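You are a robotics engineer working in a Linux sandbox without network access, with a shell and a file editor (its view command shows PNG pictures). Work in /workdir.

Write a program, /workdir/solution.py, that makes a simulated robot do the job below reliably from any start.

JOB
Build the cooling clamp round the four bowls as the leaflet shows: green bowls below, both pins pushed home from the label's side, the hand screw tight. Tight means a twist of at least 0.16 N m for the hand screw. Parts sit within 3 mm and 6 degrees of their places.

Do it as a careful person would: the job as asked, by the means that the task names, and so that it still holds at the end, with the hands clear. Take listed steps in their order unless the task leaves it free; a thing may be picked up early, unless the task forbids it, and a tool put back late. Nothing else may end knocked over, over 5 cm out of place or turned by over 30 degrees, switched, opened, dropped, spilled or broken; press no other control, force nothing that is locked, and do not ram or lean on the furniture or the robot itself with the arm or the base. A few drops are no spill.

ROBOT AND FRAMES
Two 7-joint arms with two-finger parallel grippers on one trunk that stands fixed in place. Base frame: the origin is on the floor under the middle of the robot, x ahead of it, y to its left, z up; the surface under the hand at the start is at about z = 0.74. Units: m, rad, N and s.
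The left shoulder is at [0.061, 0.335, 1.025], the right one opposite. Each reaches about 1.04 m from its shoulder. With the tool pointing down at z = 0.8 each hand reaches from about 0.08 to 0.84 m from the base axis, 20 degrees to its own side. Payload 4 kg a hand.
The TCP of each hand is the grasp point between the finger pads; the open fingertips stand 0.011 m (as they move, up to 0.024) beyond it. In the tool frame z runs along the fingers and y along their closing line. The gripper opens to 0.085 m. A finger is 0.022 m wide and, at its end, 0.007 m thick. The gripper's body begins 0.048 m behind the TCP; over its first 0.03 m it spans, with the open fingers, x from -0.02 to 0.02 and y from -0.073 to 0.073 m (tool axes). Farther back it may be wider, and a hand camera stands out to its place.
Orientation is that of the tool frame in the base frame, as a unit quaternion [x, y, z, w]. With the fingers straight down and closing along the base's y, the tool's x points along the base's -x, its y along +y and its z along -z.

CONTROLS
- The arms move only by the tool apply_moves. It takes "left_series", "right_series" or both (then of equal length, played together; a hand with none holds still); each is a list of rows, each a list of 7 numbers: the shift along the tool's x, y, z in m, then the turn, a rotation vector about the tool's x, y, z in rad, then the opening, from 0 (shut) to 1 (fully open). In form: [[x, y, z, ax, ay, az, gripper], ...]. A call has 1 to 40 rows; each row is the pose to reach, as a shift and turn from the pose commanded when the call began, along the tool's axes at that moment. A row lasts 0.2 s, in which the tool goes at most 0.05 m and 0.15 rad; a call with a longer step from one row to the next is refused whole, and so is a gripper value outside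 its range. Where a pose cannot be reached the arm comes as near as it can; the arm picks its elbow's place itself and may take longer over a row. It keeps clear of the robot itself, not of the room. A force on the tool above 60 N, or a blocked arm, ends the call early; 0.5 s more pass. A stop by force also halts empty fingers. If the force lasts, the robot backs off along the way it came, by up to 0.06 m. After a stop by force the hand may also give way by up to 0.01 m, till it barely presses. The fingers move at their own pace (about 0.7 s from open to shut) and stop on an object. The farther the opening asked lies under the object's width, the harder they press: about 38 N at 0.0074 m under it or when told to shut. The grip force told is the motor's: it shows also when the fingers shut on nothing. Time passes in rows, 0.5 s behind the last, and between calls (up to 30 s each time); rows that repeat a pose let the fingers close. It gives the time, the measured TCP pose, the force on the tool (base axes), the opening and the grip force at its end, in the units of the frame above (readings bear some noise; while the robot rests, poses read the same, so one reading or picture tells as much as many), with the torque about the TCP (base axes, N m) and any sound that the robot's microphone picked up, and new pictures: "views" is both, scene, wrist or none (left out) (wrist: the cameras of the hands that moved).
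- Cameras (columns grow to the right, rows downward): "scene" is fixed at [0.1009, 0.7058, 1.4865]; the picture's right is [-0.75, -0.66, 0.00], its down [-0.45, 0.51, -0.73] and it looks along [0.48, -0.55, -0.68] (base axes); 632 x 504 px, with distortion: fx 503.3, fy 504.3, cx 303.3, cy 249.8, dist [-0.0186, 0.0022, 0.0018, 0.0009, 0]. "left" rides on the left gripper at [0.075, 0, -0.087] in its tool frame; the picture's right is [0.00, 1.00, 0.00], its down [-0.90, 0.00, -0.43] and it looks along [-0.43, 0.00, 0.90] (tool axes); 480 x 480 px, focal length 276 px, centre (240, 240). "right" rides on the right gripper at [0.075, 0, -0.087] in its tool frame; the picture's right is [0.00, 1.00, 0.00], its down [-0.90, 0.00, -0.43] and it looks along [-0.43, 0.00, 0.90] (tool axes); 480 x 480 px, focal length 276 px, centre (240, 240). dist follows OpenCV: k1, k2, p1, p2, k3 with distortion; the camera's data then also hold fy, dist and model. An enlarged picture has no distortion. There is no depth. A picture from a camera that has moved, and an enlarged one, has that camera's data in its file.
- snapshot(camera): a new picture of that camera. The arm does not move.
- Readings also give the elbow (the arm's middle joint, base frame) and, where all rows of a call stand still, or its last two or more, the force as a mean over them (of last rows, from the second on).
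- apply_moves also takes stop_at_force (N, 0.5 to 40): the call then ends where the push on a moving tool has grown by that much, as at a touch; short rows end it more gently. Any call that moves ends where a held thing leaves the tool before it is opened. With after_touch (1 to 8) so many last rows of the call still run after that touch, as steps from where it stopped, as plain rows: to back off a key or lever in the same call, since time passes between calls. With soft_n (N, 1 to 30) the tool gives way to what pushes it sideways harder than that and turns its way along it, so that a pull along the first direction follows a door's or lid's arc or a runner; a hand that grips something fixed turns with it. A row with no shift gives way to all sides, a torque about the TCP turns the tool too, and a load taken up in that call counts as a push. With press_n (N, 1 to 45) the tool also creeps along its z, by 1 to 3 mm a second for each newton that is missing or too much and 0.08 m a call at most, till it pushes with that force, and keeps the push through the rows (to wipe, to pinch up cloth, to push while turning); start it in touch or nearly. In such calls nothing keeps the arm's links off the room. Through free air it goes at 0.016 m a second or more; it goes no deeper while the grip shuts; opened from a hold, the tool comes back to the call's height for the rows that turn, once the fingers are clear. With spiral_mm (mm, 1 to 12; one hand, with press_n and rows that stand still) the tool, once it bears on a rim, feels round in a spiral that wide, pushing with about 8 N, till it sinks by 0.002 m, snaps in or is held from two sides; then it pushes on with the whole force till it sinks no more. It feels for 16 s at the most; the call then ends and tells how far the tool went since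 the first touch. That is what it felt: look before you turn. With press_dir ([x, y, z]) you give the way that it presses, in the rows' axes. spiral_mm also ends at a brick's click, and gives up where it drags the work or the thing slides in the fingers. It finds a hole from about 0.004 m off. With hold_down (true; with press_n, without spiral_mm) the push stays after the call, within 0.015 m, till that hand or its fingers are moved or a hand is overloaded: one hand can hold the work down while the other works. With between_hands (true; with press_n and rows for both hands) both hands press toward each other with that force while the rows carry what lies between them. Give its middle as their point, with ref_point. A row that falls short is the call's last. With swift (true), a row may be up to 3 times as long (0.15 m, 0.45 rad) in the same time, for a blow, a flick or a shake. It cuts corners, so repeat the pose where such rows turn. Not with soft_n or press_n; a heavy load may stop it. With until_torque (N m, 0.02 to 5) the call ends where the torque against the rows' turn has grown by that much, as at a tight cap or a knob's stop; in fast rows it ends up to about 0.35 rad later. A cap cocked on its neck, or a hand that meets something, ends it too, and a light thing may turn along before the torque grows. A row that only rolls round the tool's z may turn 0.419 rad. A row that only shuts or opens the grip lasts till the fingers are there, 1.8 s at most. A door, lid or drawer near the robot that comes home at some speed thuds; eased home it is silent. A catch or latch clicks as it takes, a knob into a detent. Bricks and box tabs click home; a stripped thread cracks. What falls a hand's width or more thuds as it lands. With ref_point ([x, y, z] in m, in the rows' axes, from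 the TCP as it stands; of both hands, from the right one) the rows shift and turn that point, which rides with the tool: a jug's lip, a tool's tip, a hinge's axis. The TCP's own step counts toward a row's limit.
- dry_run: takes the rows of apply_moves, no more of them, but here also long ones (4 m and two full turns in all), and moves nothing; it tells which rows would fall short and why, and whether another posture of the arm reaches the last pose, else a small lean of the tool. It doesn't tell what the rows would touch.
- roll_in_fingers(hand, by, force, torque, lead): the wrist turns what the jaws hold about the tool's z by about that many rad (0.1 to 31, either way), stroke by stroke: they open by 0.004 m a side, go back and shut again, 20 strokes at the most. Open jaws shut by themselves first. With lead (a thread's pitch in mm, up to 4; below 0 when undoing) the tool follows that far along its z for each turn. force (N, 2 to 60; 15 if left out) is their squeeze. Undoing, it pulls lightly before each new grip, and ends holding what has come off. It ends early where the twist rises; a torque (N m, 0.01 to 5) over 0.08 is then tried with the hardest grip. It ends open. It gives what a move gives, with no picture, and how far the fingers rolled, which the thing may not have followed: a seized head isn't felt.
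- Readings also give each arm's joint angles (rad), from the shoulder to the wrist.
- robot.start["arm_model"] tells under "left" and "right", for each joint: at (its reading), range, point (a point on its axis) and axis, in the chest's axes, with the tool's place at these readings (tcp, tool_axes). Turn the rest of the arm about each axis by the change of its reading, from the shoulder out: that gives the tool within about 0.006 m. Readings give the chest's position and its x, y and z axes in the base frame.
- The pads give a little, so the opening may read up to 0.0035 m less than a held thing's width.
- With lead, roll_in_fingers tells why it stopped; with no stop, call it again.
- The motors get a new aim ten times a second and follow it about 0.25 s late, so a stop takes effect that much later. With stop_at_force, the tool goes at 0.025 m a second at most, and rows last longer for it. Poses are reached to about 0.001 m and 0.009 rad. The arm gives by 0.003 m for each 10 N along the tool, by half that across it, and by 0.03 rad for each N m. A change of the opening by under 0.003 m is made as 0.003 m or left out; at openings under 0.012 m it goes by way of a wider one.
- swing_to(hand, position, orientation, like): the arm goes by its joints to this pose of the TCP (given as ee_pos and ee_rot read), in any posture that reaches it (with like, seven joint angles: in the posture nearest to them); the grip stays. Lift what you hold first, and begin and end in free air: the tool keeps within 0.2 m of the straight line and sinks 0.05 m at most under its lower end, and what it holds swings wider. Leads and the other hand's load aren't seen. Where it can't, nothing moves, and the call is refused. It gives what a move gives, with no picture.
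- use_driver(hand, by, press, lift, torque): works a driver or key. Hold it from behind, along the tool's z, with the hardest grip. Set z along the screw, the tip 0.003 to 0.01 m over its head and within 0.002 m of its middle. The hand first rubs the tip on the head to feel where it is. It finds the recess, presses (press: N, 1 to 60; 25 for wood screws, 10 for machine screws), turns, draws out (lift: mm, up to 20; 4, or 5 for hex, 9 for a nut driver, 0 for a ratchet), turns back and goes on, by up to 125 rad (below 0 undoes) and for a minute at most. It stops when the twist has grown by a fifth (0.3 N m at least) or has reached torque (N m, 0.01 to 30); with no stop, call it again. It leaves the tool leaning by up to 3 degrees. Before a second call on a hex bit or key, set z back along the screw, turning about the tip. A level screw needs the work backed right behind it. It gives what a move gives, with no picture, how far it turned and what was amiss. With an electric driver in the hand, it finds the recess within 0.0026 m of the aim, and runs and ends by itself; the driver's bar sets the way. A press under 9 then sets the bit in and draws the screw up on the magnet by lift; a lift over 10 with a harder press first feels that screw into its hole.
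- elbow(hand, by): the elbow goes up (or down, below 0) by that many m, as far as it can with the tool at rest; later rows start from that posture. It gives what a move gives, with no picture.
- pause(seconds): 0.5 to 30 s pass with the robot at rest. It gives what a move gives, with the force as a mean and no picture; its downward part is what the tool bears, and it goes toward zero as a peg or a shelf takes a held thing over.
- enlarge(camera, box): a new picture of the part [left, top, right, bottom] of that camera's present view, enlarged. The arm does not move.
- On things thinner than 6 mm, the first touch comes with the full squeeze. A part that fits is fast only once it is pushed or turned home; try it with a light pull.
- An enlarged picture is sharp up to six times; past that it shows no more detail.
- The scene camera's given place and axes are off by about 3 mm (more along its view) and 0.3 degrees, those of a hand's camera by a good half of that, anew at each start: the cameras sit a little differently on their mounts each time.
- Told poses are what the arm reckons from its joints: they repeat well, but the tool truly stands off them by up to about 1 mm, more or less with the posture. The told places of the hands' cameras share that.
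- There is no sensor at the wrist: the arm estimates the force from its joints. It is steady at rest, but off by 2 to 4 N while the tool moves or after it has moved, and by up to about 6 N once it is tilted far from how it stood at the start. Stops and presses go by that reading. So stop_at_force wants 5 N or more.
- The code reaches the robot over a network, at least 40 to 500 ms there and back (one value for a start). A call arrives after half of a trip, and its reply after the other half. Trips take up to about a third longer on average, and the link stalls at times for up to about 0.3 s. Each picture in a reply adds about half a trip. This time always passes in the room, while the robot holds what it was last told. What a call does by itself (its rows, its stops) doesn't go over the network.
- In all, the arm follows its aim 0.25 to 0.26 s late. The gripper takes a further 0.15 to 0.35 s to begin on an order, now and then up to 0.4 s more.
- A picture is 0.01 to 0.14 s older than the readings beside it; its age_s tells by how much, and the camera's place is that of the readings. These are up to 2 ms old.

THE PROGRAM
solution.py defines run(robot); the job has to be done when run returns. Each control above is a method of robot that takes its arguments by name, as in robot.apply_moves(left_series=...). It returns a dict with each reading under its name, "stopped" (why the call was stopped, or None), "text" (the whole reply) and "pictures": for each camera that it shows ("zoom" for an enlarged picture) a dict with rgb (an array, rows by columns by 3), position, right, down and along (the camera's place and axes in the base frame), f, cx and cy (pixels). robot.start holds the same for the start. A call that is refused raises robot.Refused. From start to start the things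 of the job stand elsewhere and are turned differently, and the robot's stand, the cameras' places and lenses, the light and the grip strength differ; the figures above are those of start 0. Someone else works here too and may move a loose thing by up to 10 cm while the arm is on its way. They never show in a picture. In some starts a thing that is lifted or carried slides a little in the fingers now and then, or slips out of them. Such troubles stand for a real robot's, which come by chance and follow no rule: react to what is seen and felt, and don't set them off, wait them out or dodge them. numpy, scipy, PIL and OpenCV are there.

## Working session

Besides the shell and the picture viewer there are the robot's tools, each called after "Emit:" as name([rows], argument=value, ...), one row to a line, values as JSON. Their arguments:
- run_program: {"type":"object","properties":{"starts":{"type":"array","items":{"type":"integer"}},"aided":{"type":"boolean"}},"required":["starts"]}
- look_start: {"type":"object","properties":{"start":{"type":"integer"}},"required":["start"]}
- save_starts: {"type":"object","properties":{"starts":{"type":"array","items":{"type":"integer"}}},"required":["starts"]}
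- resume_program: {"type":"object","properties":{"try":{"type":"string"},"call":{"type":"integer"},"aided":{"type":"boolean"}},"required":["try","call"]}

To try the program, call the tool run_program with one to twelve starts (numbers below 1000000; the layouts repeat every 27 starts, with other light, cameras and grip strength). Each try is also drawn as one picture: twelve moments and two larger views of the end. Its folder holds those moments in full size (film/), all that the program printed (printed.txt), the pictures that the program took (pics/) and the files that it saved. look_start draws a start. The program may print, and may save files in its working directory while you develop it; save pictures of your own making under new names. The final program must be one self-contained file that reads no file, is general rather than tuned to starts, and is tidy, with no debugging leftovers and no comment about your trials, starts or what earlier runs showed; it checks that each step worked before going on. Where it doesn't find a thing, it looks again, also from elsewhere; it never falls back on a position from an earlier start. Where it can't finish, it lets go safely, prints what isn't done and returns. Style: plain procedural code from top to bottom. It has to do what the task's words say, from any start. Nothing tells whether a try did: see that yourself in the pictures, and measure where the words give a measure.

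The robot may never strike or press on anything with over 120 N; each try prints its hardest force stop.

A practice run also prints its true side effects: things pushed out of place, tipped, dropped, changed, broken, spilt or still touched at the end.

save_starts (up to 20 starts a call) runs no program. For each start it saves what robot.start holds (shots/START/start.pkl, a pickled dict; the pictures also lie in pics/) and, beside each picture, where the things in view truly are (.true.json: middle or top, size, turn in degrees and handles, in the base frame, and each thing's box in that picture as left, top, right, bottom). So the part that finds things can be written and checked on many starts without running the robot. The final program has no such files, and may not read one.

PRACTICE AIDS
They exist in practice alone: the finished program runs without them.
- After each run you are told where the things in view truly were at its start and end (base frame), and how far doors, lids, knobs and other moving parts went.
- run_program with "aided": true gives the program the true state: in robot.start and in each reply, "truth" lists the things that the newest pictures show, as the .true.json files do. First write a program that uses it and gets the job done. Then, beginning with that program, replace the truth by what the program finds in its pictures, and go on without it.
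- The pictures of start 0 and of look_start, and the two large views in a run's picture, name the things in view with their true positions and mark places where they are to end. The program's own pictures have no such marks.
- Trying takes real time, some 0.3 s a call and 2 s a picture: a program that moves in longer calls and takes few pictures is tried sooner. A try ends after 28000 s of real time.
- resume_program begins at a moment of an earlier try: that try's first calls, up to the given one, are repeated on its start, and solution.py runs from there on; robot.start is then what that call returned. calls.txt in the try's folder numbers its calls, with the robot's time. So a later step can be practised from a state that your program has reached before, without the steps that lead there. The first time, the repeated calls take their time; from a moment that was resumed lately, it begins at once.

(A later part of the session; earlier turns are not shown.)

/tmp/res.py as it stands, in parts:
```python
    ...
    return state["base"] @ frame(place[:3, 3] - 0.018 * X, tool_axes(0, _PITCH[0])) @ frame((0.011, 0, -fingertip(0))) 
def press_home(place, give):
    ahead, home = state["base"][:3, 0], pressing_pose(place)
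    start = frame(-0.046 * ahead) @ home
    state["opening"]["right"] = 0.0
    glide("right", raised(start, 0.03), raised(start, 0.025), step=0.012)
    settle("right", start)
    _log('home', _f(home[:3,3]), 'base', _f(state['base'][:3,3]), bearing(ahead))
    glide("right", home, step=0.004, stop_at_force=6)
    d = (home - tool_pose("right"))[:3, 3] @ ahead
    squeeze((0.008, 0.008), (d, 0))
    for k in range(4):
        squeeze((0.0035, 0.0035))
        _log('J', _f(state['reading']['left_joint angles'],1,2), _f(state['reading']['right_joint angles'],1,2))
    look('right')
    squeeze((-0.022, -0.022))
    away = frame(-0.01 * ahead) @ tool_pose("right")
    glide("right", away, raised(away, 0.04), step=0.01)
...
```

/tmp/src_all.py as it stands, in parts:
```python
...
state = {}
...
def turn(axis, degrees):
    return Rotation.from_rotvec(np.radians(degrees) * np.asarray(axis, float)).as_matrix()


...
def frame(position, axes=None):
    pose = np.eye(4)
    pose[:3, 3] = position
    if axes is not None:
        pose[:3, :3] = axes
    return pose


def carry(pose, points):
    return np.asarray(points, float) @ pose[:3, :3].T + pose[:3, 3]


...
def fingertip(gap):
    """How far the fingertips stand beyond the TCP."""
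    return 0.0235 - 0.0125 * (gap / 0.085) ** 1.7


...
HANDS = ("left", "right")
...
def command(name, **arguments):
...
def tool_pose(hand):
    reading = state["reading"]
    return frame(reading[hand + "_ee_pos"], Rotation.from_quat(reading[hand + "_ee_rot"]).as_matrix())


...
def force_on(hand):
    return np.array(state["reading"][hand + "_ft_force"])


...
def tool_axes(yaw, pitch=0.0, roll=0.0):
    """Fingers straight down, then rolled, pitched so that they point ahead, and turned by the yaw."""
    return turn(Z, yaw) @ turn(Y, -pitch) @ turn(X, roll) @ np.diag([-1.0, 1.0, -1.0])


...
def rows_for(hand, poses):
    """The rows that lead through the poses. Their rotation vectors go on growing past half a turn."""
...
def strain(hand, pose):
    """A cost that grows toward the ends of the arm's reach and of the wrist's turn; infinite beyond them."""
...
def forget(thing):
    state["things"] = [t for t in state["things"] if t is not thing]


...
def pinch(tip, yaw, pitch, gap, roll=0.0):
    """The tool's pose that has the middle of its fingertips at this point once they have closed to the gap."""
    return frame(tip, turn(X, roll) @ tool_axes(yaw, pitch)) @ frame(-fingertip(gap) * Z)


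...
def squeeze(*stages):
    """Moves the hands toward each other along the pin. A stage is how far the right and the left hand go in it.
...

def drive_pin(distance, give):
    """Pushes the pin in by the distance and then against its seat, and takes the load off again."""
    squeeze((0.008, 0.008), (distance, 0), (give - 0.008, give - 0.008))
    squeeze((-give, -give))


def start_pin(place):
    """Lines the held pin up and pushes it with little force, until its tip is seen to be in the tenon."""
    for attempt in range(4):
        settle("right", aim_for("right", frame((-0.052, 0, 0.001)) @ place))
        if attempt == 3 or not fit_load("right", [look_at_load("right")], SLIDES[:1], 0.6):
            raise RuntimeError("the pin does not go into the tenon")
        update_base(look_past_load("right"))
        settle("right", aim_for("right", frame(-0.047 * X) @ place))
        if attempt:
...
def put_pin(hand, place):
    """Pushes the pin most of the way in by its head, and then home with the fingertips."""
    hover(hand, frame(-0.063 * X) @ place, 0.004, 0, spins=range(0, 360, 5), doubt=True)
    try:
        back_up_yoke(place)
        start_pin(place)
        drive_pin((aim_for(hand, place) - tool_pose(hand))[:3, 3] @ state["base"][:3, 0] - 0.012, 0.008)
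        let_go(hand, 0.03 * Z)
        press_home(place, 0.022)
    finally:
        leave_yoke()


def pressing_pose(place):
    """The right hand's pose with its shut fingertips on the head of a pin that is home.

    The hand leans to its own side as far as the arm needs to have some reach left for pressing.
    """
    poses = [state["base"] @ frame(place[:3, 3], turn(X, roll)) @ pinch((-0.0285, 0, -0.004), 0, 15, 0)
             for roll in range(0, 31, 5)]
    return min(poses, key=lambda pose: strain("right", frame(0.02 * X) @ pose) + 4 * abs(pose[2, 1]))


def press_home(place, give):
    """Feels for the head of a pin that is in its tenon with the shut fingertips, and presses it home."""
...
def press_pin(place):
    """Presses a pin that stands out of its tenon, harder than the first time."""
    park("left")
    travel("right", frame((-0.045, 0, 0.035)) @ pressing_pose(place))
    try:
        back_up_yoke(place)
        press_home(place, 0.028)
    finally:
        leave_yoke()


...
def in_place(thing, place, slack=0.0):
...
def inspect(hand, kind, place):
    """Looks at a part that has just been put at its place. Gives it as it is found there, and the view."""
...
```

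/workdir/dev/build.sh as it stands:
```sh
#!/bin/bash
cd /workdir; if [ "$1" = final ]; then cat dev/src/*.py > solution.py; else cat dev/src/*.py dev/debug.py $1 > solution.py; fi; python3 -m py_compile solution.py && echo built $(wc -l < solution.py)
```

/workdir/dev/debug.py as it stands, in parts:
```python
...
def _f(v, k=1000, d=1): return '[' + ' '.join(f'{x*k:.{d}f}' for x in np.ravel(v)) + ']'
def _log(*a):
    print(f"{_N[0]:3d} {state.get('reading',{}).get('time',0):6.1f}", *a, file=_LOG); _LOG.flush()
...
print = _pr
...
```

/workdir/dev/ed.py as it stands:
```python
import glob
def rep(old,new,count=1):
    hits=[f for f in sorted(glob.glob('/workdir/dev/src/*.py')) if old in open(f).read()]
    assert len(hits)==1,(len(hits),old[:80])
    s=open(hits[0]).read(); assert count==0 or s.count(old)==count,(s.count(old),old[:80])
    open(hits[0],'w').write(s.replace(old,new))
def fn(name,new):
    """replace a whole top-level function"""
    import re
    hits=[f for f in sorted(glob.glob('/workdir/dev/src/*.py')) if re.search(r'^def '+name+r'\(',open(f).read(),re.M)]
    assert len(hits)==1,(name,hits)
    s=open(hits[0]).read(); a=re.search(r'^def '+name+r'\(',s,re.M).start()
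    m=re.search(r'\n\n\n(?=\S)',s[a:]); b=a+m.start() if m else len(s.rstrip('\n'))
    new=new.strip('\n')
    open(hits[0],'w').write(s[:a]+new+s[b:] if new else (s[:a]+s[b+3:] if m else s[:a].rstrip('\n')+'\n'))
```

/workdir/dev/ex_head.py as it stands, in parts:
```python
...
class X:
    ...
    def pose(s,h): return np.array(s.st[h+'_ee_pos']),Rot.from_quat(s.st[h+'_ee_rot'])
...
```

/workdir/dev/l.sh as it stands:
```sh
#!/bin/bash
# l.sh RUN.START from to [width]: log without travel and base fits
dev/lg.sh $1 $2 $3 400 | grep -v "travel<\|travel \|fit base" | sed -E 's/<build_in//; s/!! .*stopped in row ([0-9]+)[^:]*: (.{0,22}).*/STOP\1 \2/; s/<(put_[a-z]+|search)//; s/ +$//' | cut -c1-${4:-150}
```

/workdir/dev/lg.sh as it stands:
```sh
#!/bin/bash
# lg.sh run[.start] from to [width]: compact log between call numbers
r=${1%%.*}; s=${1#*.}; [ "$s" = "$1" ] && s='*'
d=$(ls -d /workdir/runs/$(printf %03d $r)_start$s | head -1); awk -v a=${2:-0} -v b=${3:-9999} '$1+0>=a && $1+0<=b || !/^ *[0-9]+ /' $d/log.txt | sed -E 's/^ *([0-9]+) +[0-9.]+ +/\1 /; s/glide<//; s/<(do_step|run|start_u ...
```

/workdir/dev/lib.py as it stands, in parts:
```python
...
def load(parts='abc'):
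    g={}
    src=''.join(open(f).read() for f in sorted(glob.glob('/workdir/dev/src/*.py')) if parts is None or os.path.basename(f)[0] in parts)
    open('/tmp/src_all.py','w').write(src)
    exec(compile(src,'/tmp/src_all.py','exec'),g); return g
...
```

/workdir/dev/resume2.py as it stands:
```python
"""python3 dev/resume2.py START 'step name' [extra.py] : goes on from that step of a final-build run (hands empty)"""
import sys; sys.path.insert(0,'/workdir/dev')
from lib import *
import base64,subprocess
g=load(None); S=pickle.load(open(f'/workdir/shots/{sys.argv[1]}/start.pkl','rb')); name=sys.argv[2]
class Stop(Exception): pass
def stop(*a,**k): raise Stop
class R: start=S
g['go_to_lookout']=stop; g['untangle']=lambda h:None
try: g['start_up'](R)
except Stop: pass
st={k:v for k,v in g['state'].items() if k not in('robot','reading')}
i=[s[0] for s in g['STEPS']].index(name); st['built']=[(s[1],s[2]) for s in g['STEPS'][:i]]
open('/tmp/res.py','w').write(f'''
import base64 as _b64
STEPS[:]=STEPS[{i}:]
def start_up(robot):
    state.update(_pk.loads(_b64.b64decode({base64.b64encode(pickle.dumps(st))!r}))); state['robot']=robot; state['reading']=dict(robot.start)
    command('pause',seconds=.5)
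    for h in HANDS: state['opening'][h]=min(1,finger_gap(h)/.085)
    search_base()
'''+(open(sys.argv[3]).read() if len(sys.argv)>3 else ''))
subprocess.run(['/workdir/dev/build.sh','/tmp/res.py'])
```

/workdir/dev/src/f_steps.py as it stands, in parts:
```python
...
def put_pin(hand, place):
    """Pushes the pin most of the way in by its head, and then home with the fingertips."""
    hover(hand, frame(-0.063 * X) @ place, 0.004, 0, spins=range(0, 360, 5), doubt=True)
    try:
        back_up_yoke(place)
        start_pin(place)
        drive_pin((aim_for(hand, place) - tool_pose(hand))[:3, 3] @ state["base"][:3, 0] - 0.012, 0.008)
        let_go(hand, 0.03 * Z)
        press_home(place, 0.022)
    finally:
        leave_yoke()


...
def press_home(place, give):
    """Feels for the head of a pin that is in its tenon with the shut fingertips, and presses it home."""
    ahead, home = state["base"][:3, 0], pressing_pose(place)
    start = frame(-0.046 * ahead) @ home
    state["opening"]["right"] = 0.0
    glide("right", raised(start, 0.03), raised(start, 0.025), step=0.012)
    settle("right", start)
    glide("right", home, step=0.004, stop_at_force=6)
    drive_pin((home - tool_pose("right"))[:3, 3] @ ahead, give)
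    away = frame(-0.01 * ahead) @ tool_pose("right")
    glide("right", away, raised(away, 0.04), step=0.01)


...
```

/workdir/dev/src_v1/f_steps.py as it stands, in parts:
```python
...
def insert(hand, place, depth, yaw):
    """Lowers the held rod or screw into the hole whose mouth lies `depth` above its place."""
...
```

Emit:
resume_program(try="036_start270030", call=479, aided=true)

```text
start 270030: the program ran to its end; ended at 1025 s after 124 calls; force stops 0; side effects: none; picture: runs/040_start270030/film.png
truly, at the start (base frame, m): guide rod middle [0.735, 0.005, 0.789], turned -90.0 degrees; guide rod middle [0.735, -0.05, 0.789], turned -90.0 degrees; guide rod middle [0.735, -0.105, 0.789], turned -90.0 degrees; guide rod middle [0.735, -0.16, 0.789], turned -90.0 degrees; green foil bowl middle [0.783, 0.595, 0.769], turned -38.0 degrees; green foil bowl middle [0.538, 0.397, 0.769], turned -90.0 degrees; gold foil bowl middle [0.702, 0.397, 0.769], turned -90.0 degrees; gold foil bowl middle [0.538, 0.559, 0.769], turned -90.0 degrees; wooden former middle [0.625, -0.07, 0.78], turned -90.0 degrees; yoke bar middle [0.71, 0.18, 0.759], turned -90.0 degrees; locking pin middle [0.519, -0.005, 0.767], turned -90.0 degrees; locking pin middle [0.519, -0.07, 0.767], turned -90.0 degrees; hand screw middle [0.505, -0.15, 0.777], turned 90.0 degrees; clamp base middle [0.545, 0.18, 0.815], turned -90.0 degrees; clamp parts board middle [0.62, 0.18, 0.759], turned -90.0 degrees
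truly, at the end (base frame, m): guide rod middle [0.599, 0.134, 0.799], turned -83.0 degrees; guide rod middle [0.603, 0.237, 0.799], turned -33.0 degrees; guide rod middle [0.5, 0.24, 0.799], turned -91.0 degrees; guide rod middle [0.496, 0.138, 0.799], turned -92.0 degrees; green foil bowl middle [0.55, 0.187, 0.783], turned -25.0 degrees; green foil bowl middle [0.55, 0.187, 0.779], turned -30.0 degrees; gold foil bowl middle [0.55, 0.187, 0.787], turned -53.0 degrees; gold foil bowl middle [0.55, 0.188, 0.791], turned -52.0 degrees; wooden former middle [0.551, 0.188, 0.806], turned -92.0 degrees; yoke bar middle [0.55, 0.187, 0.851], turned -92.0 degrees; locking pin middle [0.545, 0.085, 0.862], turned -94.0 degrees; locking pin middle [0.55, 0.289, 0.862], turned -92.0 degrees; hand screw middle [0.505, -0.15, 0.777], turned 90.0 degrees; clamp base middle [0.55, 0.187, 0.815], turned -92.0 degrees; clamp parts board middle [0.62, 0.18, 0.759], turned -90.0 degrees; cooling clamp leaflet middle [0.89, 0.18, 0.873], turned -90.0 degrees
Traceback (most recent call last):
  File "solution.py", line 1962, in run
    try: _run(robot)
         ~~~~^^^^^^^
  File "solution.py", line 1869, in run
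    if not build_in(kind, place, put):
           ~~~~~~~~^^^^^^^^^^^^^^^^^^
  File "solution.py", line 2001, in _bi
    raise SystemError('stop')
SystemError: stop
```

```bash
cd /workdir && dev/l.sh 40.270030 10 175 260 | grep -v " fit " | grep -E "squeeze|both|truth|PRINT|===|in place|home |J \[" | cut -c1-170
```

```text
17 ===== pitch 30
28 R settle<press_home 4 [451.6 290.3 876.5] yaw -2 F [1.8 0 -4.7] gap 0/20
29 R settle<press_home 2 [451.9 290.7 877.3] yaw -2 F [1.1 -0.7 -5.2] gap 0/20
29 home [497.6 289.2 876.8] base [549.3 185.4 761.9] -1.9405576008470087
31 L squeeze<press_home<press_pin 8 [579.5 288.2 865] yaw 178 F [12.2 -3.4 -6.9] gap 13.1/0
31 R (both) [490 293.3 876.2] F [-17.4 -2.9 -1.4] gap 0
32 truth [(' pin', '[545 84 862]', -94, 5), (' pin', '[545 289 861]', -97, 4), ('base', '[549 186 815]', -92, 0)]
33 L squeeze<press_home<press_pin 3 [579.5 288.3 865.1] yaw 178 F [19.3 -4.6 -8.8] gap 13.1/0
33 R (both) [490.5 294 876.2] F [-22 -3.9 -1.3] gap 0
34 truth [(' pin', '[545 84 862]', -94, 5), (' pin', '[545 289 861]', -97, 4), ('base', '[550 186 815]', -92, 0)]
34 J [-0.41 0.79 -0.35 1.49 -0.32 1.00 0.38] [0.93 1.27 -1.01 0.60 1.44 1.49 1.66]
35 L squeeze<press_home<press_pin 3 [579.4 288.4 865.3] yaw 178 F [26.5 -6 -11.1] gap 13.1/0
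35 R (both) [491 294.9 875.9] F [-24.8 -4.3 -0.4] gap 0
36 truth [(' pin', '[545 84 862]', -94, 5), (' pin', '[545 289 861]', -97, 4), ('base', '[550 186 815]', -92, 0)]
36 J [-0.42 0.78 -0.35 1.50 -0.32 0.99 0.38] [0.93 1.27 -1.01 0.59 1.44 1.48 1.67]
37 L squeeze<press_home<press_pin 3 [579.4 288.4 865.5] yaw 178 F [26.7 -6 -10.8] gap 13.1/0
37 R (both) [491.4 295.4 875.6] F [-25.1 -3.6 0.4] gap 0
38 truth [(' pin', '[545 85 862]', -94, 5), (' pin', '[545 289 861]', -97, 4), ('base', '[550 186 815]', -92, 0)]
38 J [-0.42 0.78 -0.36 1.51 -0.32 0.97 0.39] [0.94 1.27 -1.01 0.58 1.42 1.48 1.68]
39 L squeeze<press_home<press_pin 3 [579.4 288.8 865.4] yaw 178 F [28.3 -6.3 -10] gap 12.8/0
39 R (both) [491.8 296.3 875.1] F [-26.1 -3.6 1.7] gap 0
40 truth [(' pin', '[545 85 862]', -94, 5), (' pin', '[545 289 862]', -97, 4), ('base', '[550 186 815]', -92, 0)]
40 J [-0.43 0.77 -0.36 1.52 -0.32 0.96 0.39] [0.94 1.27 -1.01 0.57 1.41 1.48 1.69]
42 L squeeze<press_home<press_pin 9 [580.3 287.6 864.2] yaw 178 F [-0.6 -0.9 -0.7] gap 13.1/0
42 R (both) [491.3 293.6 874.6] F [-4.7 4.6 -3.8] gap 0
43 truth [(' pin', '[545 85 862]', -94, 5), (' pin', '[546 289 862]', -93, 4), ('base', '[550 186 815]', -92, 0)]
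52 in place False [-23.3 101.3 100.9]
52 ===== pitch 30
64 R settle<press_home 4 [452.4 291.2 877.1] yaw -2 F [1.8 1.1 -4.3] gap 0/22
65 R settle<press_home 2 [451.1 293.1 876.9] yaw -2 F [2 1.6 -4.6] gap 0/23
65 home [498.1 290.5 877.2] base [549.4 186.4 762.4] -2.2268010802720433
67 L squeeze<press_home<press_pin 7 [579.7 289 865.1] yaw 178 F [14.5 -5.7 -3.9] gap 12.8/0
67 R (both) [492.1 294.7 877.3] F [-15.5 -2.9 -2.2] gap 0
68 truth [(' pin', '[545 85 862]', -94, 5), (' pin', '[547 289 861]', -97, 3), ('base', '[550 186 815]', -92, 0)]
69 L squeeze<press_home<press_pin 3 [579.6 289.1 865.3] yaw 178 F [20.2 -5.7 -5.4] gap 13.1/0
69 R (both) [492.3 294.8 877.3] F [-19.7 -4.9 -1.4] gap 0
70 truth [(' pin', '[545 85 862]', -94, 5), (' pin', '[547 289 861]', -97, 3), ('base', '[550 186 815]', -92, 0)]
70 J [-0.42 0.79 -0.35 1.49 -0.33 1.00 0.39] [0.95 1.27 -0.99 0.57 1.43 1.49 1.68]
71 L squeeze<press_home<press_pin 3 [579.5 289.2 865.5] yaw 178 F [27.7 -6.9 -7.7] gap 13.1/0
71 R (both) [492.7 295.4 877.2] F [-24.5 -6.1 -0.2] gap 0
72 truth [(' pin', '[545 85 862]', -94, 5), (' pin', '[547 289 862]', -98, 4), ('base', '[550 187 815]', -92, 0)]
72 J [-0.42 0.78 -0.35 1.50 -0.33 0.99 0.40] [0.95 1.27 -0.99 0.56 1.42 1.49 1.69]
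73 L squeeze<press_home<press_pin 3 [579.5 289.2 865.8] yaw 178 F [28.1 -8.8 -7.8] gap 13.1/0
73 R (both) [493.2 296.8 876.6] F [-26 -6.3 1.3] gap 0
74 truth [(' pin', '[545 85 862]', -94, 5), (' pin', '[547 289 862]', -98, 4), ('base', '[550 187 815]', -92, 0)]
74 J [-0.43 0.78 -0.35 1.51 -0.33 0.98 0.40] [0.95 1.28 -0.99 0.54 1.41 1.49 1.70]
75 L squeeze<press_home<press_pin 3 [579.5 289.5 865.9] yaw 178 F [28.9 -9.2 -7.9] gap 12.8/0
75 R (both) [493.8 297.4 876.5] F [-26.5 -6.2 1.7] gap 0
76 truth [(' pin', '[545 85 862]', -94, 5), (' pin', '[547 289 862]', -98, 4), ('base', '[550 187 815]', -92, 0)]
76 J [-0.43 0.77 -0.35 1.52 -0.33 0.96 0.41] [0.96 1.28 -0.99 0.53 1.40 1.49 1.71]
78 L squeeze<press_home<press_pin 9 [580.1 288.5 864.3] yaw 178 F [-0.9 -1.2 -2.6] gap 13.1/0
78 R (both) [493.2 294.2 876.4] F [-4.2 2.6 -3.5] gap 0
79 truth [(' pin', '[545 85 862]', -94, 5), (' pin', '[548 289 862]', -93, 2), ('base', '[550 187 815]', -92, 0)]
88 in place False [-21.4 101.6 100.8]
88 ===== pitch 40
100 R settle<press_home 4 [449.6 292.6 874.1] yaw -2 F [1.7 1.7 -3.6] gap 0/23
101 R settle<press_home 2 [451.3 292 872.9] yaw -2 F [1.9 1.3 -3.7] gap 0/22
101 home [496.3 290.8 873.4] base [549.8 186.6 762.5] -2.229852387558232
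103 L squeeze<press_home<press_pin 6 [580 289.7 865.2] yaw 178 F [10.9 -2.4 -5.2] gap 13.1/0
103 R (both) [491.9 295.7 873.7] F [-13 -1.8 -4] gap 0
104 truth [(' pin', '[545 85 862]', -94, 5), (' pin', '[549 289 862]', -98, 3), ('base', '[550 187 815]', -92, 0)]
105 L squeeze<press_home<press_pin 3 [580 289.8 865.3] yaw 178 F [17.7 -3.6 -7.3] gap 13.1/0
105 R (both) [492.1 295.7 873.7] F [-17 -4.1 -3.1] gap 0
106 truth [(' pin', '[545 85 862]', -94, 5), (' pin', '[549 289 862]', -98, 3), ('base', '[550 187 815]', -92, 0)]
106 J [-0.41 0.79 -0.34 1.49 -0.33 1.00 0.39] [0.97 1.24 -0.89 0.75 1.53 1.44 1.47]
107 L squeeze<press_home<press_pin 3 [579.9 289.9 865.5] yaw 178 F [25.4 -5.2 -9.6] gap 13.1/0
107 R (both) [492.5 296.6 873] F [-21.3 -5.8 -3] gap 0
108 truth [(' pin', '[545 85 862]', -94, 5), (' pin', '[549 289 862]', -98, 3), ('base', '[550 187 815]', -92, 0)]
108 J [-0.42 0.78 -0.34 1.50 -0.34 0.99 0.40] [0.97 1.25 -0.89 0.74 1.52 1.44 1.49]
109 L squeeze<press_home<press_pin 3 [579.7 290 865.7] yaw 178 F [27.9 -6.7 -10] gap 13.1/0
109 R (both) [492.8 297.1 872.7] F [-24.3 -6.2 -2.4] gap 0
110 truth [(' pin', '[545 85 862]', -94, 5), (' pin', '[549 289 862]', -98, 4), ('base', '[550 187 815]', -92, 0)]
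110 J [-0.42 0.78 -0.34 1.51 -0.34 0.98 0.41] [0.97 1.25 -0.89 0.73 1.52 1.44 1.49]
111 L squeeze<press_home<press_pin 3 [579.6 290.2 865.9] yaw 178 F [27.8 -7.5 -9.4] gap 12.8/0
111 R (both) [493.1 298.2 872.1] F [-25.9 -4.9 -0.7] gap 0
112 truth [(' pin', '[545 85 862]', -94, 5), (' pin', '[549 289 862]', -98, 4), ('base', '[550 187 815]', -92, 0)]
112 J [-0.43 0.77 -0.35 1.53 -0.34 0.96 0.41] [0.97 1.25 -0.89 0.72 1.51 1.44 1.50]
114 L squeeze<press_home<press_pin 9 [581.3 289.5 864.6] yaw 178 F [-1.3 -1.4 -1.8] gap 13.1/0
114 R (both) [492.8 294.6 872.8] F [-0.9 3.8 -5.7] gap 0
115 truth [(' pin', '[545 85 862]', -94, 5), (' pin', '[550 289 862]', -92, 2), ('base', '[550 187 815]', -92, 0)]
124 in place False [-19.5 101.6 101]
```

```bash
cd /workdir && python3 - <<'EOF'
import sys; sys.path.insert(0,'dev')
from ed import *
fn('pressing_pose','''def pressing_pose(place):
    """The right hand's pose with the corner of its shut fingertips on the head of a pin that is home.

    The hand leans back as far as the arm needs to have some reach left for pressing.
    """
    corner = frame((0.011, 0, -fingertip(0)))
    poses = [state["base"] @ frame(place[:3, 3] - (0.018, 0, 0.001), tool_axes(0, pitch)) @ corner
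             for pitch in range(15, 41, 5)]
    return min(poses, key=lambda pose: strain("right", frame(0.02 * X) @ pose) + 8 * pose[0, 2])
''')
fn('squeeze','''def squeeze(*stages, aside=0 * Z):
    """Moves the hands toward each other along the pin. A stage is how far the right and the left hand go in it.

    The arms give like springs, so to go a little farther than the parts allow is to push harder.
    The right hand also shifts by `aside` on the way.
    """
    ends = np.cumsum([(0, 0), *stages], axis=0)
    path = np.vstack([np.linspace(a, b, 2 + int(np.abs(b - a).max() / 0.003))[1:] for a, b in zip(ends, ends[1:])])
    shifts = {"left": -path[:, 1:] * state["base"][:3, 0],
              "right": path[:, :1] * state["base"][:3, 0] + np.linspace(0 * Z, aside, len(path) + 1)[1:]}
    rows = {hand: rows_for(hand, [frame(shift) @ tool_pose(hand) for shift in shifts[hand]]) for hand in HANDS}
    command("apply_moves", **{hand + "_series": rows[hand] + rows[hand][-1:] for hand in HANDS})
''')
fn('drive_pin','''def drive_pin(distance, give):
    """Pushes the pin in by the distance and then against its seat, and takes the load off again.

    Under load the right hand strays to the side, which would cock the pin. So it is steered back as it goes.
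    """
    ahead, tips = state["base"][:3, 0], 0.018 * Z
    start, steered = carry(tool_pose("right"), tips), 0 * Z
    pushes, presses = 1 + int(abs(distance) / 0.006), round((give - 0.008) / 0.003)
    for stage in [(0.008, 0.008)] + [(distance / pushes, 0)] * pushes + [(0.003, 0.003)] * presses + [(0, 0)]:
        back = np.cross(ahead, np.cross(ahead, carry(tool_pose("right"), tips) - start))
        squeeze(stage, aside=back)
        steered = steered + back
    squeeze((-give, -give), aside=-steered)
''')
rep('press_home(place, 0.022)','press_home(place, 0.02)')
rep('press_home(place, 0.028)','press_home(place, 0.023)')
EOF
python3 - <<'EOF'
import sys; sys.path.insert(0,'/workdir/dev')
from lib import *
g=load(None); st=g['state']
st['shoulder']={'left':np.array([.061,.335,1.025]),'right':np.array([.061,-.335,1.025])}
for y0 in (-0.02,0.03,0.08,0.13,0.18,0.2,0.25):
    st['base']=g['frame']((0.545,y0,0.762))
    for s in g['STEPS'][10:12]:
        p=g['pressing_pose'](s[2]); 
        print(y0,s[0],p[:3,3],'pitch %.0f'%np.degrees(np.arcsin(abs(p[0,2]))),'len %.3f'%np.linalg.norm(g['from_shoulder']('right',g['frame'](0.022*g['X'])@p)))
EOF
cat > /tmp/ex_pin.py <<'EOF'
_SPY = True
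def _bi(kind, place, put):
    for p in range(3):
        press_pin(place)
        thing, view = inspect('right', 'pin', place); _log('in place', in_place(thing, place), _f((np.linalg.inv(state['base']) @ thing['pose'])[:3,3])); forget(thing)
        if in_place(thing, place): break
    raise SystemError('stop')
build_in = _bi
EOF
python3 dev/resume2.py 270030 'pin 2' /tmp/ex_pin.py
```

```text
-0.02 pin 1 [ 0.4943 -0.122   0.8809] pitch 15 len 0.458
-0.02 pin 2 [0.4943 0.082  0.8809] pitch 15 len 0.582
0.03 pin 1 [ 0.4943 -0.072   0.8809] pitch 15 len 0.484
0.03 pin 2 [0.4943 0.132  0.8809] pitch 15 len 0.619
0.08 pin 1 [ 0.4943 -0.022   0.8809] pitch 15 len 0.513
0.08 pin 2 [0.4943 0.182  0.8809] pitch 15 len 0.657
0.13 pin 1 [0.4943 0.028  0.8809] pitch 15 len 0.545
0.13 pin 2 [0.4943 0.232  0.8809] pitch 15 len 0.697
0.18 pin 1 [0.4943 0.078  0.8809] pitch 15 len 0.579
0.18 pin 2 [0.4926 0.282  0.8793] pitch 20 len 0.723
0.2 pin 1 [0.4943 0.098  0.8809] pitch 15 len 0.593
0.2 pin 2 [0.4911 0.302  0.8776] pitch 25 len 0.726
0.25 pin 1 [0.4943 0.148  0.8809] pitch 15 len 0.631
0.25 pin 2 [0.4943 0.352  0.8809] pitch 15 len 0.798
built 1993
```

Emit:
resume_program(try="036_start270030", call=479, aided=true)

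```text
start 270030: the program ran to its end; ended at 904 s after 58 calls; force stops 0; side effects: none; picture: runs/041_start270030/film.png
truly, at the start (base frame, m): guide rod middle [0.735, 0.005, 0.789], turned -90.0 degrees; guide rod middle [0.735, -0.05, 0.789], turned -90.0 degrees; guide rod middle [0.735, -0.105, 0.789], turned -90.0 degrees; guide rod middle [0.735, -0.16, 0.789], turned -90.0 degrees; green foil bowl middle [0.783, 0.595, 0.769], turned -38.0 degrees; green foil bowl middle [0.538, 0.397, 0.769], turned -90.0 degrees; gold foil bowl middle [0.702, 0.397, 0.769], turned -90.0 degrees; gold foil bowl middle [0.538, 0.559, 0.769], turned -90.0 degrees; wooden former middle [0.625, -0.07, 0.78], turned -90.0 degrees; yoke bar middle [0.71, 0.18, 0.759], turned -90.0 degrees; locking pin middle [0.519, -0.005, 0.767], turned -90.0 degrees; locking pin middle [0.519, -0.07, 0.767], turned -90.0 degrees; hand screw middle [0.505, -0.15, 0.777], turned 90.0 degrees; clamp base middle [0.545, 0.18, 0.815], turned -90.0 degrees; clamp parts board middle [0.62, 0.18, 0.759], turned -90.0 degrees
truly, at the end (base frame, m): guide rod middle [0.594, 0.136, 0.799], turned -82.0 degrees; guide rod middle [0.597, 0.239, 0.799], turned -33.0 degrees; guide rod middle [0.494, 0.241, 0.799], turned -89.0 degrees; guide rod middle [0.492, 0.139, 0.799], turned -86.0 degrees; green foil bowl middle [0.546, 0.188, 0.783], turned -25.0 degrees; green foil bowl middle [0.546, 0.188, 0.779], turned -29.0 degrees; gold foil bowl middle [0.546, 0.188, 0.787], turned -53.0 degrees; gold foil bowl middle [0.546, 0.189, 0.791], turned -52.0 degrees; wooden former middle [0.547, 0.188, 0.806], turned -91.0 degrees; yoke bar middle [0.544, 0.189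, 0.851], turned -92.0 degrees; locking pin middle [0.541, 0.087, 0.863], turned -93.0 degrees; locking pin middle [0.547, 0.291, 0.862], turned -92.0 degrees; hand screw middle [0.505, -0.15, 0.777], turned 90.0 degrees; clamp base middle [0.544, 0.189, 0.815], turned -91.0 degrees; clamp parts board middle [0.62, 0.18, 0.759], turned -90.0 degrees; cooling clamp leaflet middle [0.89, 0.18, 0.873], turned -90.0 degrees
Traceback (most recent call last):
  File "solution.py", line 1973, in run
    try: _run(robot)
         ~~~~^^^^^^^
  File "solution.py", line 1880, in run
    if not build_in(kind, place, put):
           ~~~~~~~~^^^^^^^^^^^^^^^^^^
  File "solution.py", line 1992, in _bi
    raise SystemError('stop')
SystemError: stop
```

```bash
cd /workdir && dev/l.sh 41.270030 25 175 260 | grep -v " fit " | grep -E "squeeze|both|truth|PRINT|===|in place|home |J \[" | cut -c1-200
```

```text
28 R settle<press_home 4 [453.8 291.1 878] yaw -2 F [2 1 -2.7] gap 0/21
29 R settle<press_home 2 [452.7 289.9 877.3] yaw -2 F [1.8 0.6 -4.2] gap 0/21
31 L squeeze<drive_pin<press_home 4 [578.6 286.9 864.7] yaw 178 F [10.4 -3 -3.7] gap 13.1/1
31 R (both) [490.2 291.2 877.4] F [-8.9 0 -2.8] gap 0
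32 truth [(' pin', '[545 84 862]', -94, 5), (' pin', '[544 289 861]', -96, 5), ('base', '[549 186 815]', -92, 0)]
33 L squeeze<drive_pin<press_home 3 [578.6 286.9 864.8] yaw 178 F [10.7 -3.1 -3.8] gap 13.1/0
33 R (both) [490.2 292 877.6] F [-14 0 -2.1] gap 0
34 truth [(' pin', '[545 84 862]', -94, 5), (' pin', '[544 289 861]', -97, 4), ('base', '[549 186 815]', -92, 0)]
35 L squeeze<drive_pin<press_home 3 [578.7 287 864.8] yaw 178 F [11 -3.1 -4.1] gap 13.1/0
35 R (both) [490.4 291.9 877.7] F [-18.8 0.1 -1.5] gap 0
36 truth [(' pin', '[545 84 862]', -94, 5), (' pin', '[544 289 861]', -97, 4), ('base', '[549 186 815]', -92, 0)]
37 L squeeze<drive_pin<press_home 3 [578.6 287 865] yaw 178 F [18.4 -4.9 -6.6] gap 13.1/0
37 R (both) [494.2 290.2 877.4] F [-17.1 0.8 -0.4] gap 0
38 truth [(' pin', '[545 84 862]', -94, 5), (' pin', '[547 288 862]', -95, 5), ('base', '[549 186 815]', -92, 0)]
39 L squeeze<drive_pin<press_home 3 [578.5 287.1 865.5] yaw 178 F [23.3 -4.2 -6.4] gap 13.1/0
39 R (both) [497.9 290 877.4] F [-17.1 1.5 -0.8] gap 0
40 truth [(' pin', '[545 84 862]', -94, 5), (' pin', '[551 288 862]', -95, 5), ('base', '[549 186 815]', -92, 0)]
41 L squeeze<drive_pin<press_home 3 [578.4 287.2 865.6] yaw 178 F [28.2 -6 -8.6] gap 13.1/0
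41 R (both) [498 290 877.4] F [-21.5 0.1 0.3] gap 0
42 truth [(' pin', '[545 84 862]', -94, 5), (' pin', '[551 288 862]', -95, 5), ('base', '[549 186 815]', -92, 0)]
43 L squeeze<drive_pin<press_home 3 [578.3 287.4 865.7] yaw 178 F [28.8 -6.8 -7.5] gap 12.8/0
43 R (both) [498 290.1 877.5] F [-24.6 -1.6 1.1] gap 0
44 truth [(' pin', '[545 84 862]', -94, 5), (' pin', '[551 288 862]', -95, 5), ('base', '[549 186 815]', -92, 0)]
45 L squeeze<drive_pin<press_home 3 [578.3 287.6 865.6] yaw 178 F [30.1 -9.2 -7.8] gap 12.5/0
45 R (both) [498.1 290.1 877.5] F [-27.7 -2.4 2.8] gap 0
46 truth [(' pin', '[545 84 862]', -94, 5), (' pin', '[551 288 862]', -95, 5), ('base', '[549 186 815]', -92, 0)]
47 L squeeze<drive_pin<press_home 2 [578.3 287.7 865.7] yaw 178 F [30 -9 -7.8] gap 12.5/0
47 R (both) [498.1 290.1 877.5] F [-27.6 -1.1 2.7] gap 0
48 truth [(' pin', '[545 84 862]', -94, 5), (' pin', '[551 288 862]', -95, 5), ('base', '[549 186 815]', -92, 0)]
49 L squeeze<drive_pin<press_home 9 [580.5 287 863.7] yaw 178 F [-1.6 -1.1 -2.2] gap 13.1/0
49 R (both) [493.1 292 877] F [-5.1 1.6 -3.8] gap 0
50 truth [(' pin', '[541 87 863]', -93, 5), (' pin', '[547 291 862]', -94, 4), ('base', '[544 189 815]', -91, 0)]
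58 in place True [-15.9 102.2 101.1]
```

```bash
cd /workdir && for r in runs/028_start10{8,9} runs/028_start11{0,2,3,7}; do echo $r; grep -E -A1 "squeeze<" $r/log.txt | grep -E "squeeze|both" | sed -E 's/yaw [-0-9]+ //; s/squeeze<//; s/<put_pin//' | awk '{printf "%s%s", $0, (NR%2?" | ":"\n")}' | sed -E 's/ +/ /g; s/\| [0-9]+ [0-9.]+ R \(both\)/|/; s/gap [0-9.\/]+//g' | cut -c1-170 | head -12; done
```

```text
runs/028_start108
378 736.5 L start_pin 10 [570.8 -69.5 864.2] F [9.5 -3.6 -1.2]  | [481.4 -71.2 876.8] F [-8.3 0.2 -0.6] 
379 738.2 L start_pin 4 [571.4 -70.1 864.3] F [-1.0 -0.2 1.7]  | [481.2 -71.4 876.6] F [4.6 2.7 -4.1] 
382 742.2 L drive_pin 10 [570.8 -69.5 864.2] F [9.3 -3.6 -0.9]  | [496.4 -71.1 876.4] F [-8.1 -0.5 -1.0] 
383 744.0 L drive_pin 4 [572.0 -70.1 863.9] F [-2.1 -1.6 1.9]  | [495.9 -71.3 876.3] F [6.8 2.1 -4.7] 
389 758.8 L drive_pin<press_home 13 [572.1 -67.6 866.5] F [28.6 -8.8 -5.0]  | [495.2 -69.0 879.9] F [-36.3 -4.4 7.4] 
390 761.5 L drive_pin<press_home 9 [572.4 -70.6 863.6] F [-0.3 -0.4 1.8]  | [493.2 -70.9 879.4] F [0.9 0.4 -2.7] 
434 852.1 L start_pin 10 [570.8 136.1 865.4] F [14.2 -2.3 -3.4]  | [470.7 134.6 877.3] F [-20.4 -4.2 -2.9] 
435 853.8 L start_pin 4 [571.8 136.2 864.9] F [1.5 0.1 1.9]  | [471.7 134.2 878.6] F [-10.3 -1.0 -4.6] 
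438 858.6 L drive_pin 14 [572.2 137.2 865.9] F [15.0 -2.2 -2.0]  | [501.5 137.3 878.9] F [-15.2 1.4 -5.7] 
439 860.2 L drive_pin 4 [572.5 136.1 865.0] F [0.2 0.6 1.6]  | [501.3 135.0 880.9] F [-6.5 1.1 -4.4] 
446 876.1 L drive_pin<press_home 10 [560.6 138.6 865.1] F [20.9 -1.2 -2.2]  | [508.7 136.2 882.2] F [-9.8 -1.5 0.0] 
447 878.8 L drive_pin<press_home 9 [571.3 136.0 864.6] F [-2.1 0.0 1.9]  | [493.3 134.8 882.8] F [1.5 0.3 -2.2] 
runs/028_start109
385 625.4 L start_pin 10 [571.3 -18.5 865.5] F [8.9 -1.7 -3.7]  | [479.9 -21.6 877.1] F [-14.5 -3.9 1.9] 
386 626.8 L start_pin 4 [572.9 -19.0 865.2] F [-1.1 0.4 -0.4]  | [479.9 -21.7 877.0] F [-3.0 -2.0 -2.8] 
389 630.2 L drive_pin 11 [571.4 -18.1 865.8] F [9.8 -1.8 -3.7]  | [498.8 -21.3 876.9] F [-14.6 -3.4 -0.3] 
390 631.7 L drive_pin 4 [572.9 -19.1 865.1] F [-1.7 0.3 -0.7]  | [498.7 -21.4 876.6] F [1.9 -0.5 -5.2] 
397 646.2 L drive_pin<press_home 13 [572.4 -17.5 867.4] F [29.4 -7.6 -8.4]  | [496.0 -18.2 880.9] F [-35.1 -6.0 8.3] 
398 648.7 L drive_pin<press_home 9 [572.8 -19.7 864.7] F [0.7 1.1 -0.1]  | [494.6 -20.9 880.4] F [-1.5 -0.9 -0.6] 
442 727.9 L start_pin 10 [571.6 185.6 864.4] F [12.4 -1.9 -3.7]  | [479.9 183.4 873.2] F [-14.0 -5.1 1.6] 
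443 729.3 L start_pin 4 [573.0 185.1 864.2] F [-0.9 0.5 0.5]  | [479.9 183.1 873.0] F [-5.0 -1.8 -0.8] 
446 732.9 L drive_pin 12 [571.6 185.5 864.7] F [11.9 -1.5 -3.5]  | [500.3 183.7 873.7] F [-15.9 -7.1 2.9] 
447 734.3 L drive_pin 4 [573.0 185.2 863.4] F [-1.2 0.9 1.0]  | [500.3 183.5 873.4] F [-3.3 -1.4 -0.4] 
453 747.5 L drive_pin<press_home 13 [573.1 188.8 864.6] F [27.9 -3.5 -5.2]  | [489.8 189.0 880.6] F [-33.1 -10.5 7.2] 
454 749.9 L drive_pin<press_home 9 [573.8 185.1 862.8] F [0.4 1.8 1.4]  | [490.4 185.7 880.2] F [-7.0 1.1 0.7] 
runs/028_start110
399 639.4 L start_pin 10 [570.9 -19.2 864.7] F [8.3 -2.7 -3.2]  | [481.0 -22.0 876.4] F [-9.8 -0.8 0.2] 
400 640.9 L start_pin 4 [573.2 -19.4 864.0] F [-2.9 0.0 0.1]  | [481.1 -22.0 876.1] F [3.3 1.8 -3.2] 
403 644.0 L drive_pin 10 [570.9 -19.3 864.2] F [7.9 -2.8 -3.3]  | [497.2 -21.5 876.1] F [-8.3 -0.7 0.5] 
404 645.4 L drive_pin 4 [573.4 -20.0 864.4] F [-3.0 -0.6 -0.1]  | [497.0 -21.7 875.9] F [5.7 2.4 -3.0] 
410 658.3 L drive_pin<press_home 13 [573.9 -15.5 866.7] F [26.1 -7.4 -6.5]  | [498.2 -19.0 880.7] F [-32.6 -2.8 6.5] 
411 660.7 L drive_pin<press_home 9 [574.3 -19.3 864.0] F [0.7 0.5 1.0]  | [494.6 -21.5 881.7] F [0.1 0.8 -0.1] 
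459 742.4 L start_pin 10 [570.9 186.6 864.8] F [10.8 -2.6 -3.3]  | [478.7 185.2 875.3] F [-15.1 -2.0 1.1] 
460 743.8 L start_pin 4 [572.5 186.1 864.7] F [-2.1 -0.5 -0.6]  | [478.5 184.5 875.1] F [-4.9 2.3 -1.3] 
463 747.0 L drive_pin 11 [571.2 186.5 864.7] F [10.7 -2.0 -4.1]  | [498.9 185.0 875.4] F [-13.7 -0.6 1.8] 
464 748.5 L drive_pin 4 [572.8 185.9 864.6] F [-1.6 -0.5 -0.4]  | [498.8 184.5 875.1] F [0.1 3.7 -2.5] 
471 762.4 L drive_pin<press_home 13 [572.1 187.8 866.9] F [28.8 -6.7 -6.1]  | [495.6 187.2 880.3] F [-28.8 -4.0 4.4] 
472 764.8 L drive_pin<press_home 9 [572.6 185.5 863.5] F [-1.7 -0.1 0.7]  | [494.6 184.1 880.2] F [-1.6 2.9 -0.8] 
runs/028_start112
391 676.1 L start_pin 10 [571.4 30.8 864.8] F [11.1 -2.6 -0.7]  | [480.4 28.9 875.6] F [-10.3 -2.0 1.5] 
392 677.8 L start_pin 4 [572.1 29.7 864.8] F [-1.6 -0.5 2.3]  | [480.3 28.8 875.4] F [1.0 -0.1 -1.9] 
395 681.5 L drive_pin 11 [571.5 30.7 865.0] F [10.4 -4.5 -1.0]  | [496.3 28.9 875.7] F [-9.3 -2.5 1.4] 
396 683.0 L drive_pin 4 [572.2 29.9 864.7] F [-0.5 -0.3 2.3]  | [496.2 28.6 875.7] F [3.2 0.2 -2.5] 
403 697.6 L drive_pin<press_home 13 [571.3 31.8 867.0] F [29.3 -5.7 -6.0]  | [495.0 31.3 879.0] F [-35.7 -4.3 7.6] 
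404 700.1 L drive_pin<press_home 9 [572.1 29.2 863.5] F [-0.3 2.2 1.0]  | [493.7 29.5 880.3] F [-3.1 0.1 -0.1] 
448 783.6 L start_pin 10 [571.5 234.6 864.1] F [12.8 -1.3 -2.6]  | [475.9 233.8 872.7] F [-15.5 -3.1 1.5] 
449 785.0 L start_pin 4 [572.9 233.9 864.3] F [0.3 0.3 0.4]  | [476.1 233.1 872.6] F [-7.5 -0.8 -0.4] 
452 789.0 L drive_pin 12 [571.4 234.3 864.3] F [11.9 -2.2 -3.4]  | [498.1 233.7 872.5] F [-14.9 -3.5 0.7] 
453 790.4 L drive_pin 4 [573.0 234.9 863.8] F [-0.5 1.3 0.3]  | [498.2 232.8 872.7] F [-3.9 1.1 -2.9] 
459 804.0 L drive_pin<press_home 15 [575.2 237.8 865.0] F [30.8 -5.5 -5.3]  | [484.2 242.4 879.4] F [-34.5 -8.0 6.9] 
460 806.5 L drive_pin<press_home 9 [573.3 234.3 863.0] F [-0.9 2.2 1.3]  | [493.7 234.4 878.3] F [-2.5 1.4 -0.1] 
runs/028_start113
366 685.8 L start_pin 10 [570.9 -20.4 865.0] F [7.6 -3.3 -1.9]  | [480.2 -22.0 875.4] F [-10.3 0.3 0.7] 
367 687.5 L start_pin 4 [573.5 -21.2 864.0] F [-1.8 -0.2 0.6]  | [480.2 -22.3 875.4] F [1.1 3.3 -3.6] 
370 691.9 L drive_pin 11 [571.0 -20.7 865.0] F [5.4 -0.9 -0.2]  | [497.2 -22.0 875.7] F [-9.7 2.1 -0.7] 
371 693.5 L drive_pin 4 [573.7 -21.1 864.1] F [-1.7 -0.4 1.0]  | [497.0 -22.5 875.8] F [4.7 5.3 -5.3] 
378 709.5 L drive_pin<press_home 13 [571.5 -19.2 866.7] F [28.3 -7.7 -6.2]  | [495.7 -20.0 880.2] F [-37.9 -3.8 9.7] 
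379 712.1 L drive_pin<press_home 9 [573.3 -21.4 863.6] F [-1.1 -1.0 1.4]  | [494.7 -21.7 880.2] F [-2.4 1.4 0.3] 
423 802.9 L start_pin 10 [571.2 183.9 865.0] F [10.1 -2.0 -2.0]  | [483.3 182.5 874.0] F [-6.0 -1.2 0.9] 
424 804.6 L start_pin 4 [573.5 183.6 864.6] F [0.0 -1.6 -0.5]  | [483.0 182.0 873.8] F [4.1 2.9 -2.4] 
427 808.7 L drive_pin 10 [570.8 183.5 864.6] F [10.7 -3.1 -3.5]  | [499.8 182.5 874.4] F [-6.6 -0.8 -1.1] 
428 810.4 L drive_pin 4 [573.5 183.7 864.4] F [0.2 -1.9 -0.7]  | [499.0 181.8 874.5] F [4.2 3.7 -3.9] 
434 825.1 L drive_pin<press_home 13 [570.5 184.5 867.0] F [31.2 -7.2 -6.5]  | [494.4 186.7 879.9] F [-29.6 -6.9 3.3] 
435 827.8 L drive_pin<press_home 9 [573.7 183.5 863.6] F [-1.4 -1.0 0.1]  | [493.6 183.3 880.7] F [-3.2 1.3 -0.6] 
runs/028_start117
393 600.4 L start_pin 10 [571.0 -20.1 865.6] F [8.3 -4.5 0.0]  | [483.2 -21.2 876.7] F [-9.5 -0.4 0.6] 
394 601.8 L start_pin 4 [574.8 -20.5 864.7] F [1.1 -2.1 1.5]  | [483.1 -21.5 876.4] F [2.1 2.2 -2.8] 
397 604.8 L drive_pin 10 [571.0 -20.1 865.7] F [7.3 -2.2 0.5]  | [499.2 -21.2 876.2] F [-8.4 1.5 1.6] 
398 606.1 L drive_pin 4 [574.7 -20.8 865.2] F [-0.5 -0.8 1.0]  | [499.0 -21.6 876.0] F [5.8 4.5 -2.2] 
404 619.0 L drive_pin<press_home 13 [572.1 -18.9 867.2] F [30.0 -8.3 -5.0]  | [496.7 -20.0 879.6] F [-35.8 -1.6 5.0] 
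405 621.4 L drive_pin<press_home 9 [574.5 -21.0 864.2] F [1.0 -1.4 2.3]  | [495.3 -21.5 880.4] F [-0.3 -0.1 0.8] 
451 703.2 L start_pin 10 [571.4 184.6 865.8] F [9.3 -3.2 0.0]  | [480.0 183.0 875.8] F [-11.4 -2.3 2.8] 
452 704.6 L start_pin 4 [574.0 184.9 865.4] F [0.8 -1.8 2.1]  | [480.1 182.7 875.7] F [-2.2 1.6 -0.9] 
455 707.8 L drive_pin 11 [571.4 184.8 865.3] F [10.0 -3.9 -1.3]  | [499.7 183.0 875.9] F [-13.4 -3.0 0.7] 
456 709.2 L drive_pin 4 [574.5 184.2 865.3] F [1.1 -2.1 1.1]  | [499.6 182.8 875.6] F [-0.3 2.6 -3.4] 
462 721.9 L drive_pin<press_home 13 [573.8 186.5 866.7] F [32.0 -5.8 -6.9]  | [491.5 188.1 880.1] F [-34.0 -8.4 5.7] 
463 724.2 L drive_pin<press_home 9 [573.8 184.1 864.3] F [-0.1 -1.5 2.3]  | [495.3 184.3 880.4] F [-2.4 1.9 -1.3] 
```

```bash
cd /workdir && python3 - <<'EOF'
import sys; sys.path.insert(0,'dev')
from ed import *
fn('pressing_pose','''def pressing_pose(place):
    """The right hand's pose with its shut fingertips on the head of a pin that is home.

    The hand leans to its own side as far as the arm needs to have some reach left for pressing.
    """
    poses = [state["base"] @ frame(place[:3, 3], turn(X, roll)) @ pinch((-0.0285, 0, -0.004), 0, 15, 0)
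             for roll in range(0, 36, 5)]
    return min(poses, key=lambda pose: strain("right", frame(0.02 * X) @ pose) + 8 * abs(pose[2, 1]))
''')
fn('drive_pin','''def drive_pin(distance, force):
    """Pushes the pin in by the distance or until that takes the force, and takes the load off again.

    Under load the right hand strays to the side, which would cock the pin, so it is steered back as it goes.
    The left hand answers with as much force, lest the clamp tips.
    """
    ahead, tips = state["base"][:3, 0], 0.018 * Z
    start, stage, back = carry(tool_pose("right"), tips), (0.008, 0.008), 0 * Z
    sent, steered = np.zeros(2), 0 * Z
    while True:
        squeeze(stage, aside=back)
        sent, steered = sent + stage, steered + back
        shift = carry(tool_pose("right"), tips) - start
        gone, push, answer = shift @ ahead, -force_on("right") @ ahead, force_on("left") @ ahead
        if gone > distance or push > force or sent[0] - gone > 0.021:
            break
        stage, back = (0.003, np.clip(0.001 + (push - answer) / 2200, -0.003, 0.003)), gone * ahead - shift
    squeeze((gone - sent[0], -sent[1]), aside=-steered)
''')
rep('''state["base"][:3, 0] - 0.012, 0.008)''','''state["base"][:3, 0] - 0.012, 25)''')
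rep('press_home(place, 0.02)','press_home(place, 25)')
rep('press_home(place, 0.023)','press_home(place, 35)')
rep('def press_home(place, give):','def press_home(place, force):')
rep('''drive_pin((home - tool_pose("right"))[:3, 3] @ ahead, give)''','''drive_pin((home - tool_pose("right"))[:3, 3] @ ahead + 0.005, force)''')
EOF
python3 dev/resume2.py 270030 'pin 2' /tmp/ex_pin.py
```

```text
built 1997
```

Emit:
resume_program(try="036_start270030", call=479, aided=true)

```text
start 270030: the program ran to its end; ended at 901 s after 58 calls; force stops 0; side effects: none; picture: runs/042_start270030/film.png
truly, at the start (base frame, m): guide rod middle [0.735, 0.005, 0.789], turned -90.0 degrees; guide rod middle [0.735, -0.05, 0.789], turned -90.0 degrees; guide rod middle [0.735, -0.105, 0.789], turned -90.0 degrees; guide rod middle [0.735, -0.16, 0.789], turned -90.0 degrees; green foil bowl middle [0.783, 0.595, 0.769], turned -38.0 degrees; green foil bowl middle [0.538, 0.397, 0.769], turned -90.0 degrees; gold foil bowl middle [0.702, 0.397, 0.769], turned -90.0 degrees; gold foil bowl middle [0.538, 0.559, 0.769], turned -90.0 degrees; wooden former middle [0.625, -0.07, 0.78], turned -90.0 degrees; yoke bar middle [0.71, 0.18, 0.759], turned -90.0 degrees; locking pin middle [0.519, -0.005, 0.767], turned -90.0 degrees; locking pin middle [0.519, -0.07, 0.767], turned -90.0 degrees; hand screw middle [0.505, -0.15, 0.777], turned 90.0 degrees; clamp base middle [0.545, 0.18, 0.815], turned -90.0 degrees; clamp parts board middle [0.62, 0.18, 0.759], turned -90.0 degrees
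truly, at the end (base frame, m): guide rod middle [0.599, 0.133, 0.799], turned -82.0 degrees; guide rod middle [0.602, 0.236, 0.799], turned -32.0 degrees; guide rod middle [0.499, 0.239, 0.799], turned -92.0 degrees; guide rod middle [0.496, 0.136, 0.799], turned -92.0 degrees; green foil bowl middle [0.549, 0.185, 0.783], turned -25.0 degrees; green foil bowl middle [0.549, 0.185, 0.779], turned -29.0 degrees; gold foil bowl middle [0.549, 0.186, 0.787], turned -53.0 degrees; gold foil bowl middle [0.549, 0.187, 0.791], turned -52.0 degrees; wooden former middle [0.55, 0.186, 0.806], turned -91.0 degrees; yoke bar middle [0.549, 0.186, 0.851], turned -92.0 degrees; locking pin middle [0.545, 0.084, 0.862], turned -94.0 degrees; locking pin middle [0.551, 0.288, 0.862], turned -95.0 degrees; hand screw middle [0.505, -0.15, 0.777], turned 90.0 degrees; clamp base middle [0.549, 0.186, 0.815], turned -92.0 degrees; clamp parts board middle [0.62, 0.18, 0.759], turned -90.0 degrees; cooling clamp leaflet middle [0.89, 0.18, 0.873], turned -90.0 degrees
Traceback (most recent call last):
  File "solution.py", line 1977, in run
    try: _run(robot)
         ~~~~^^^^^^^
  File "solution.py", line 1884, in run
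    if not build_in(kind, place, put):
           ~~~~~~~~^^^^^^^^^^^^^^^^^^
  File "solution.py", line 1996, in _bi
    raise SystemError('stop')
SystemError: stop
```

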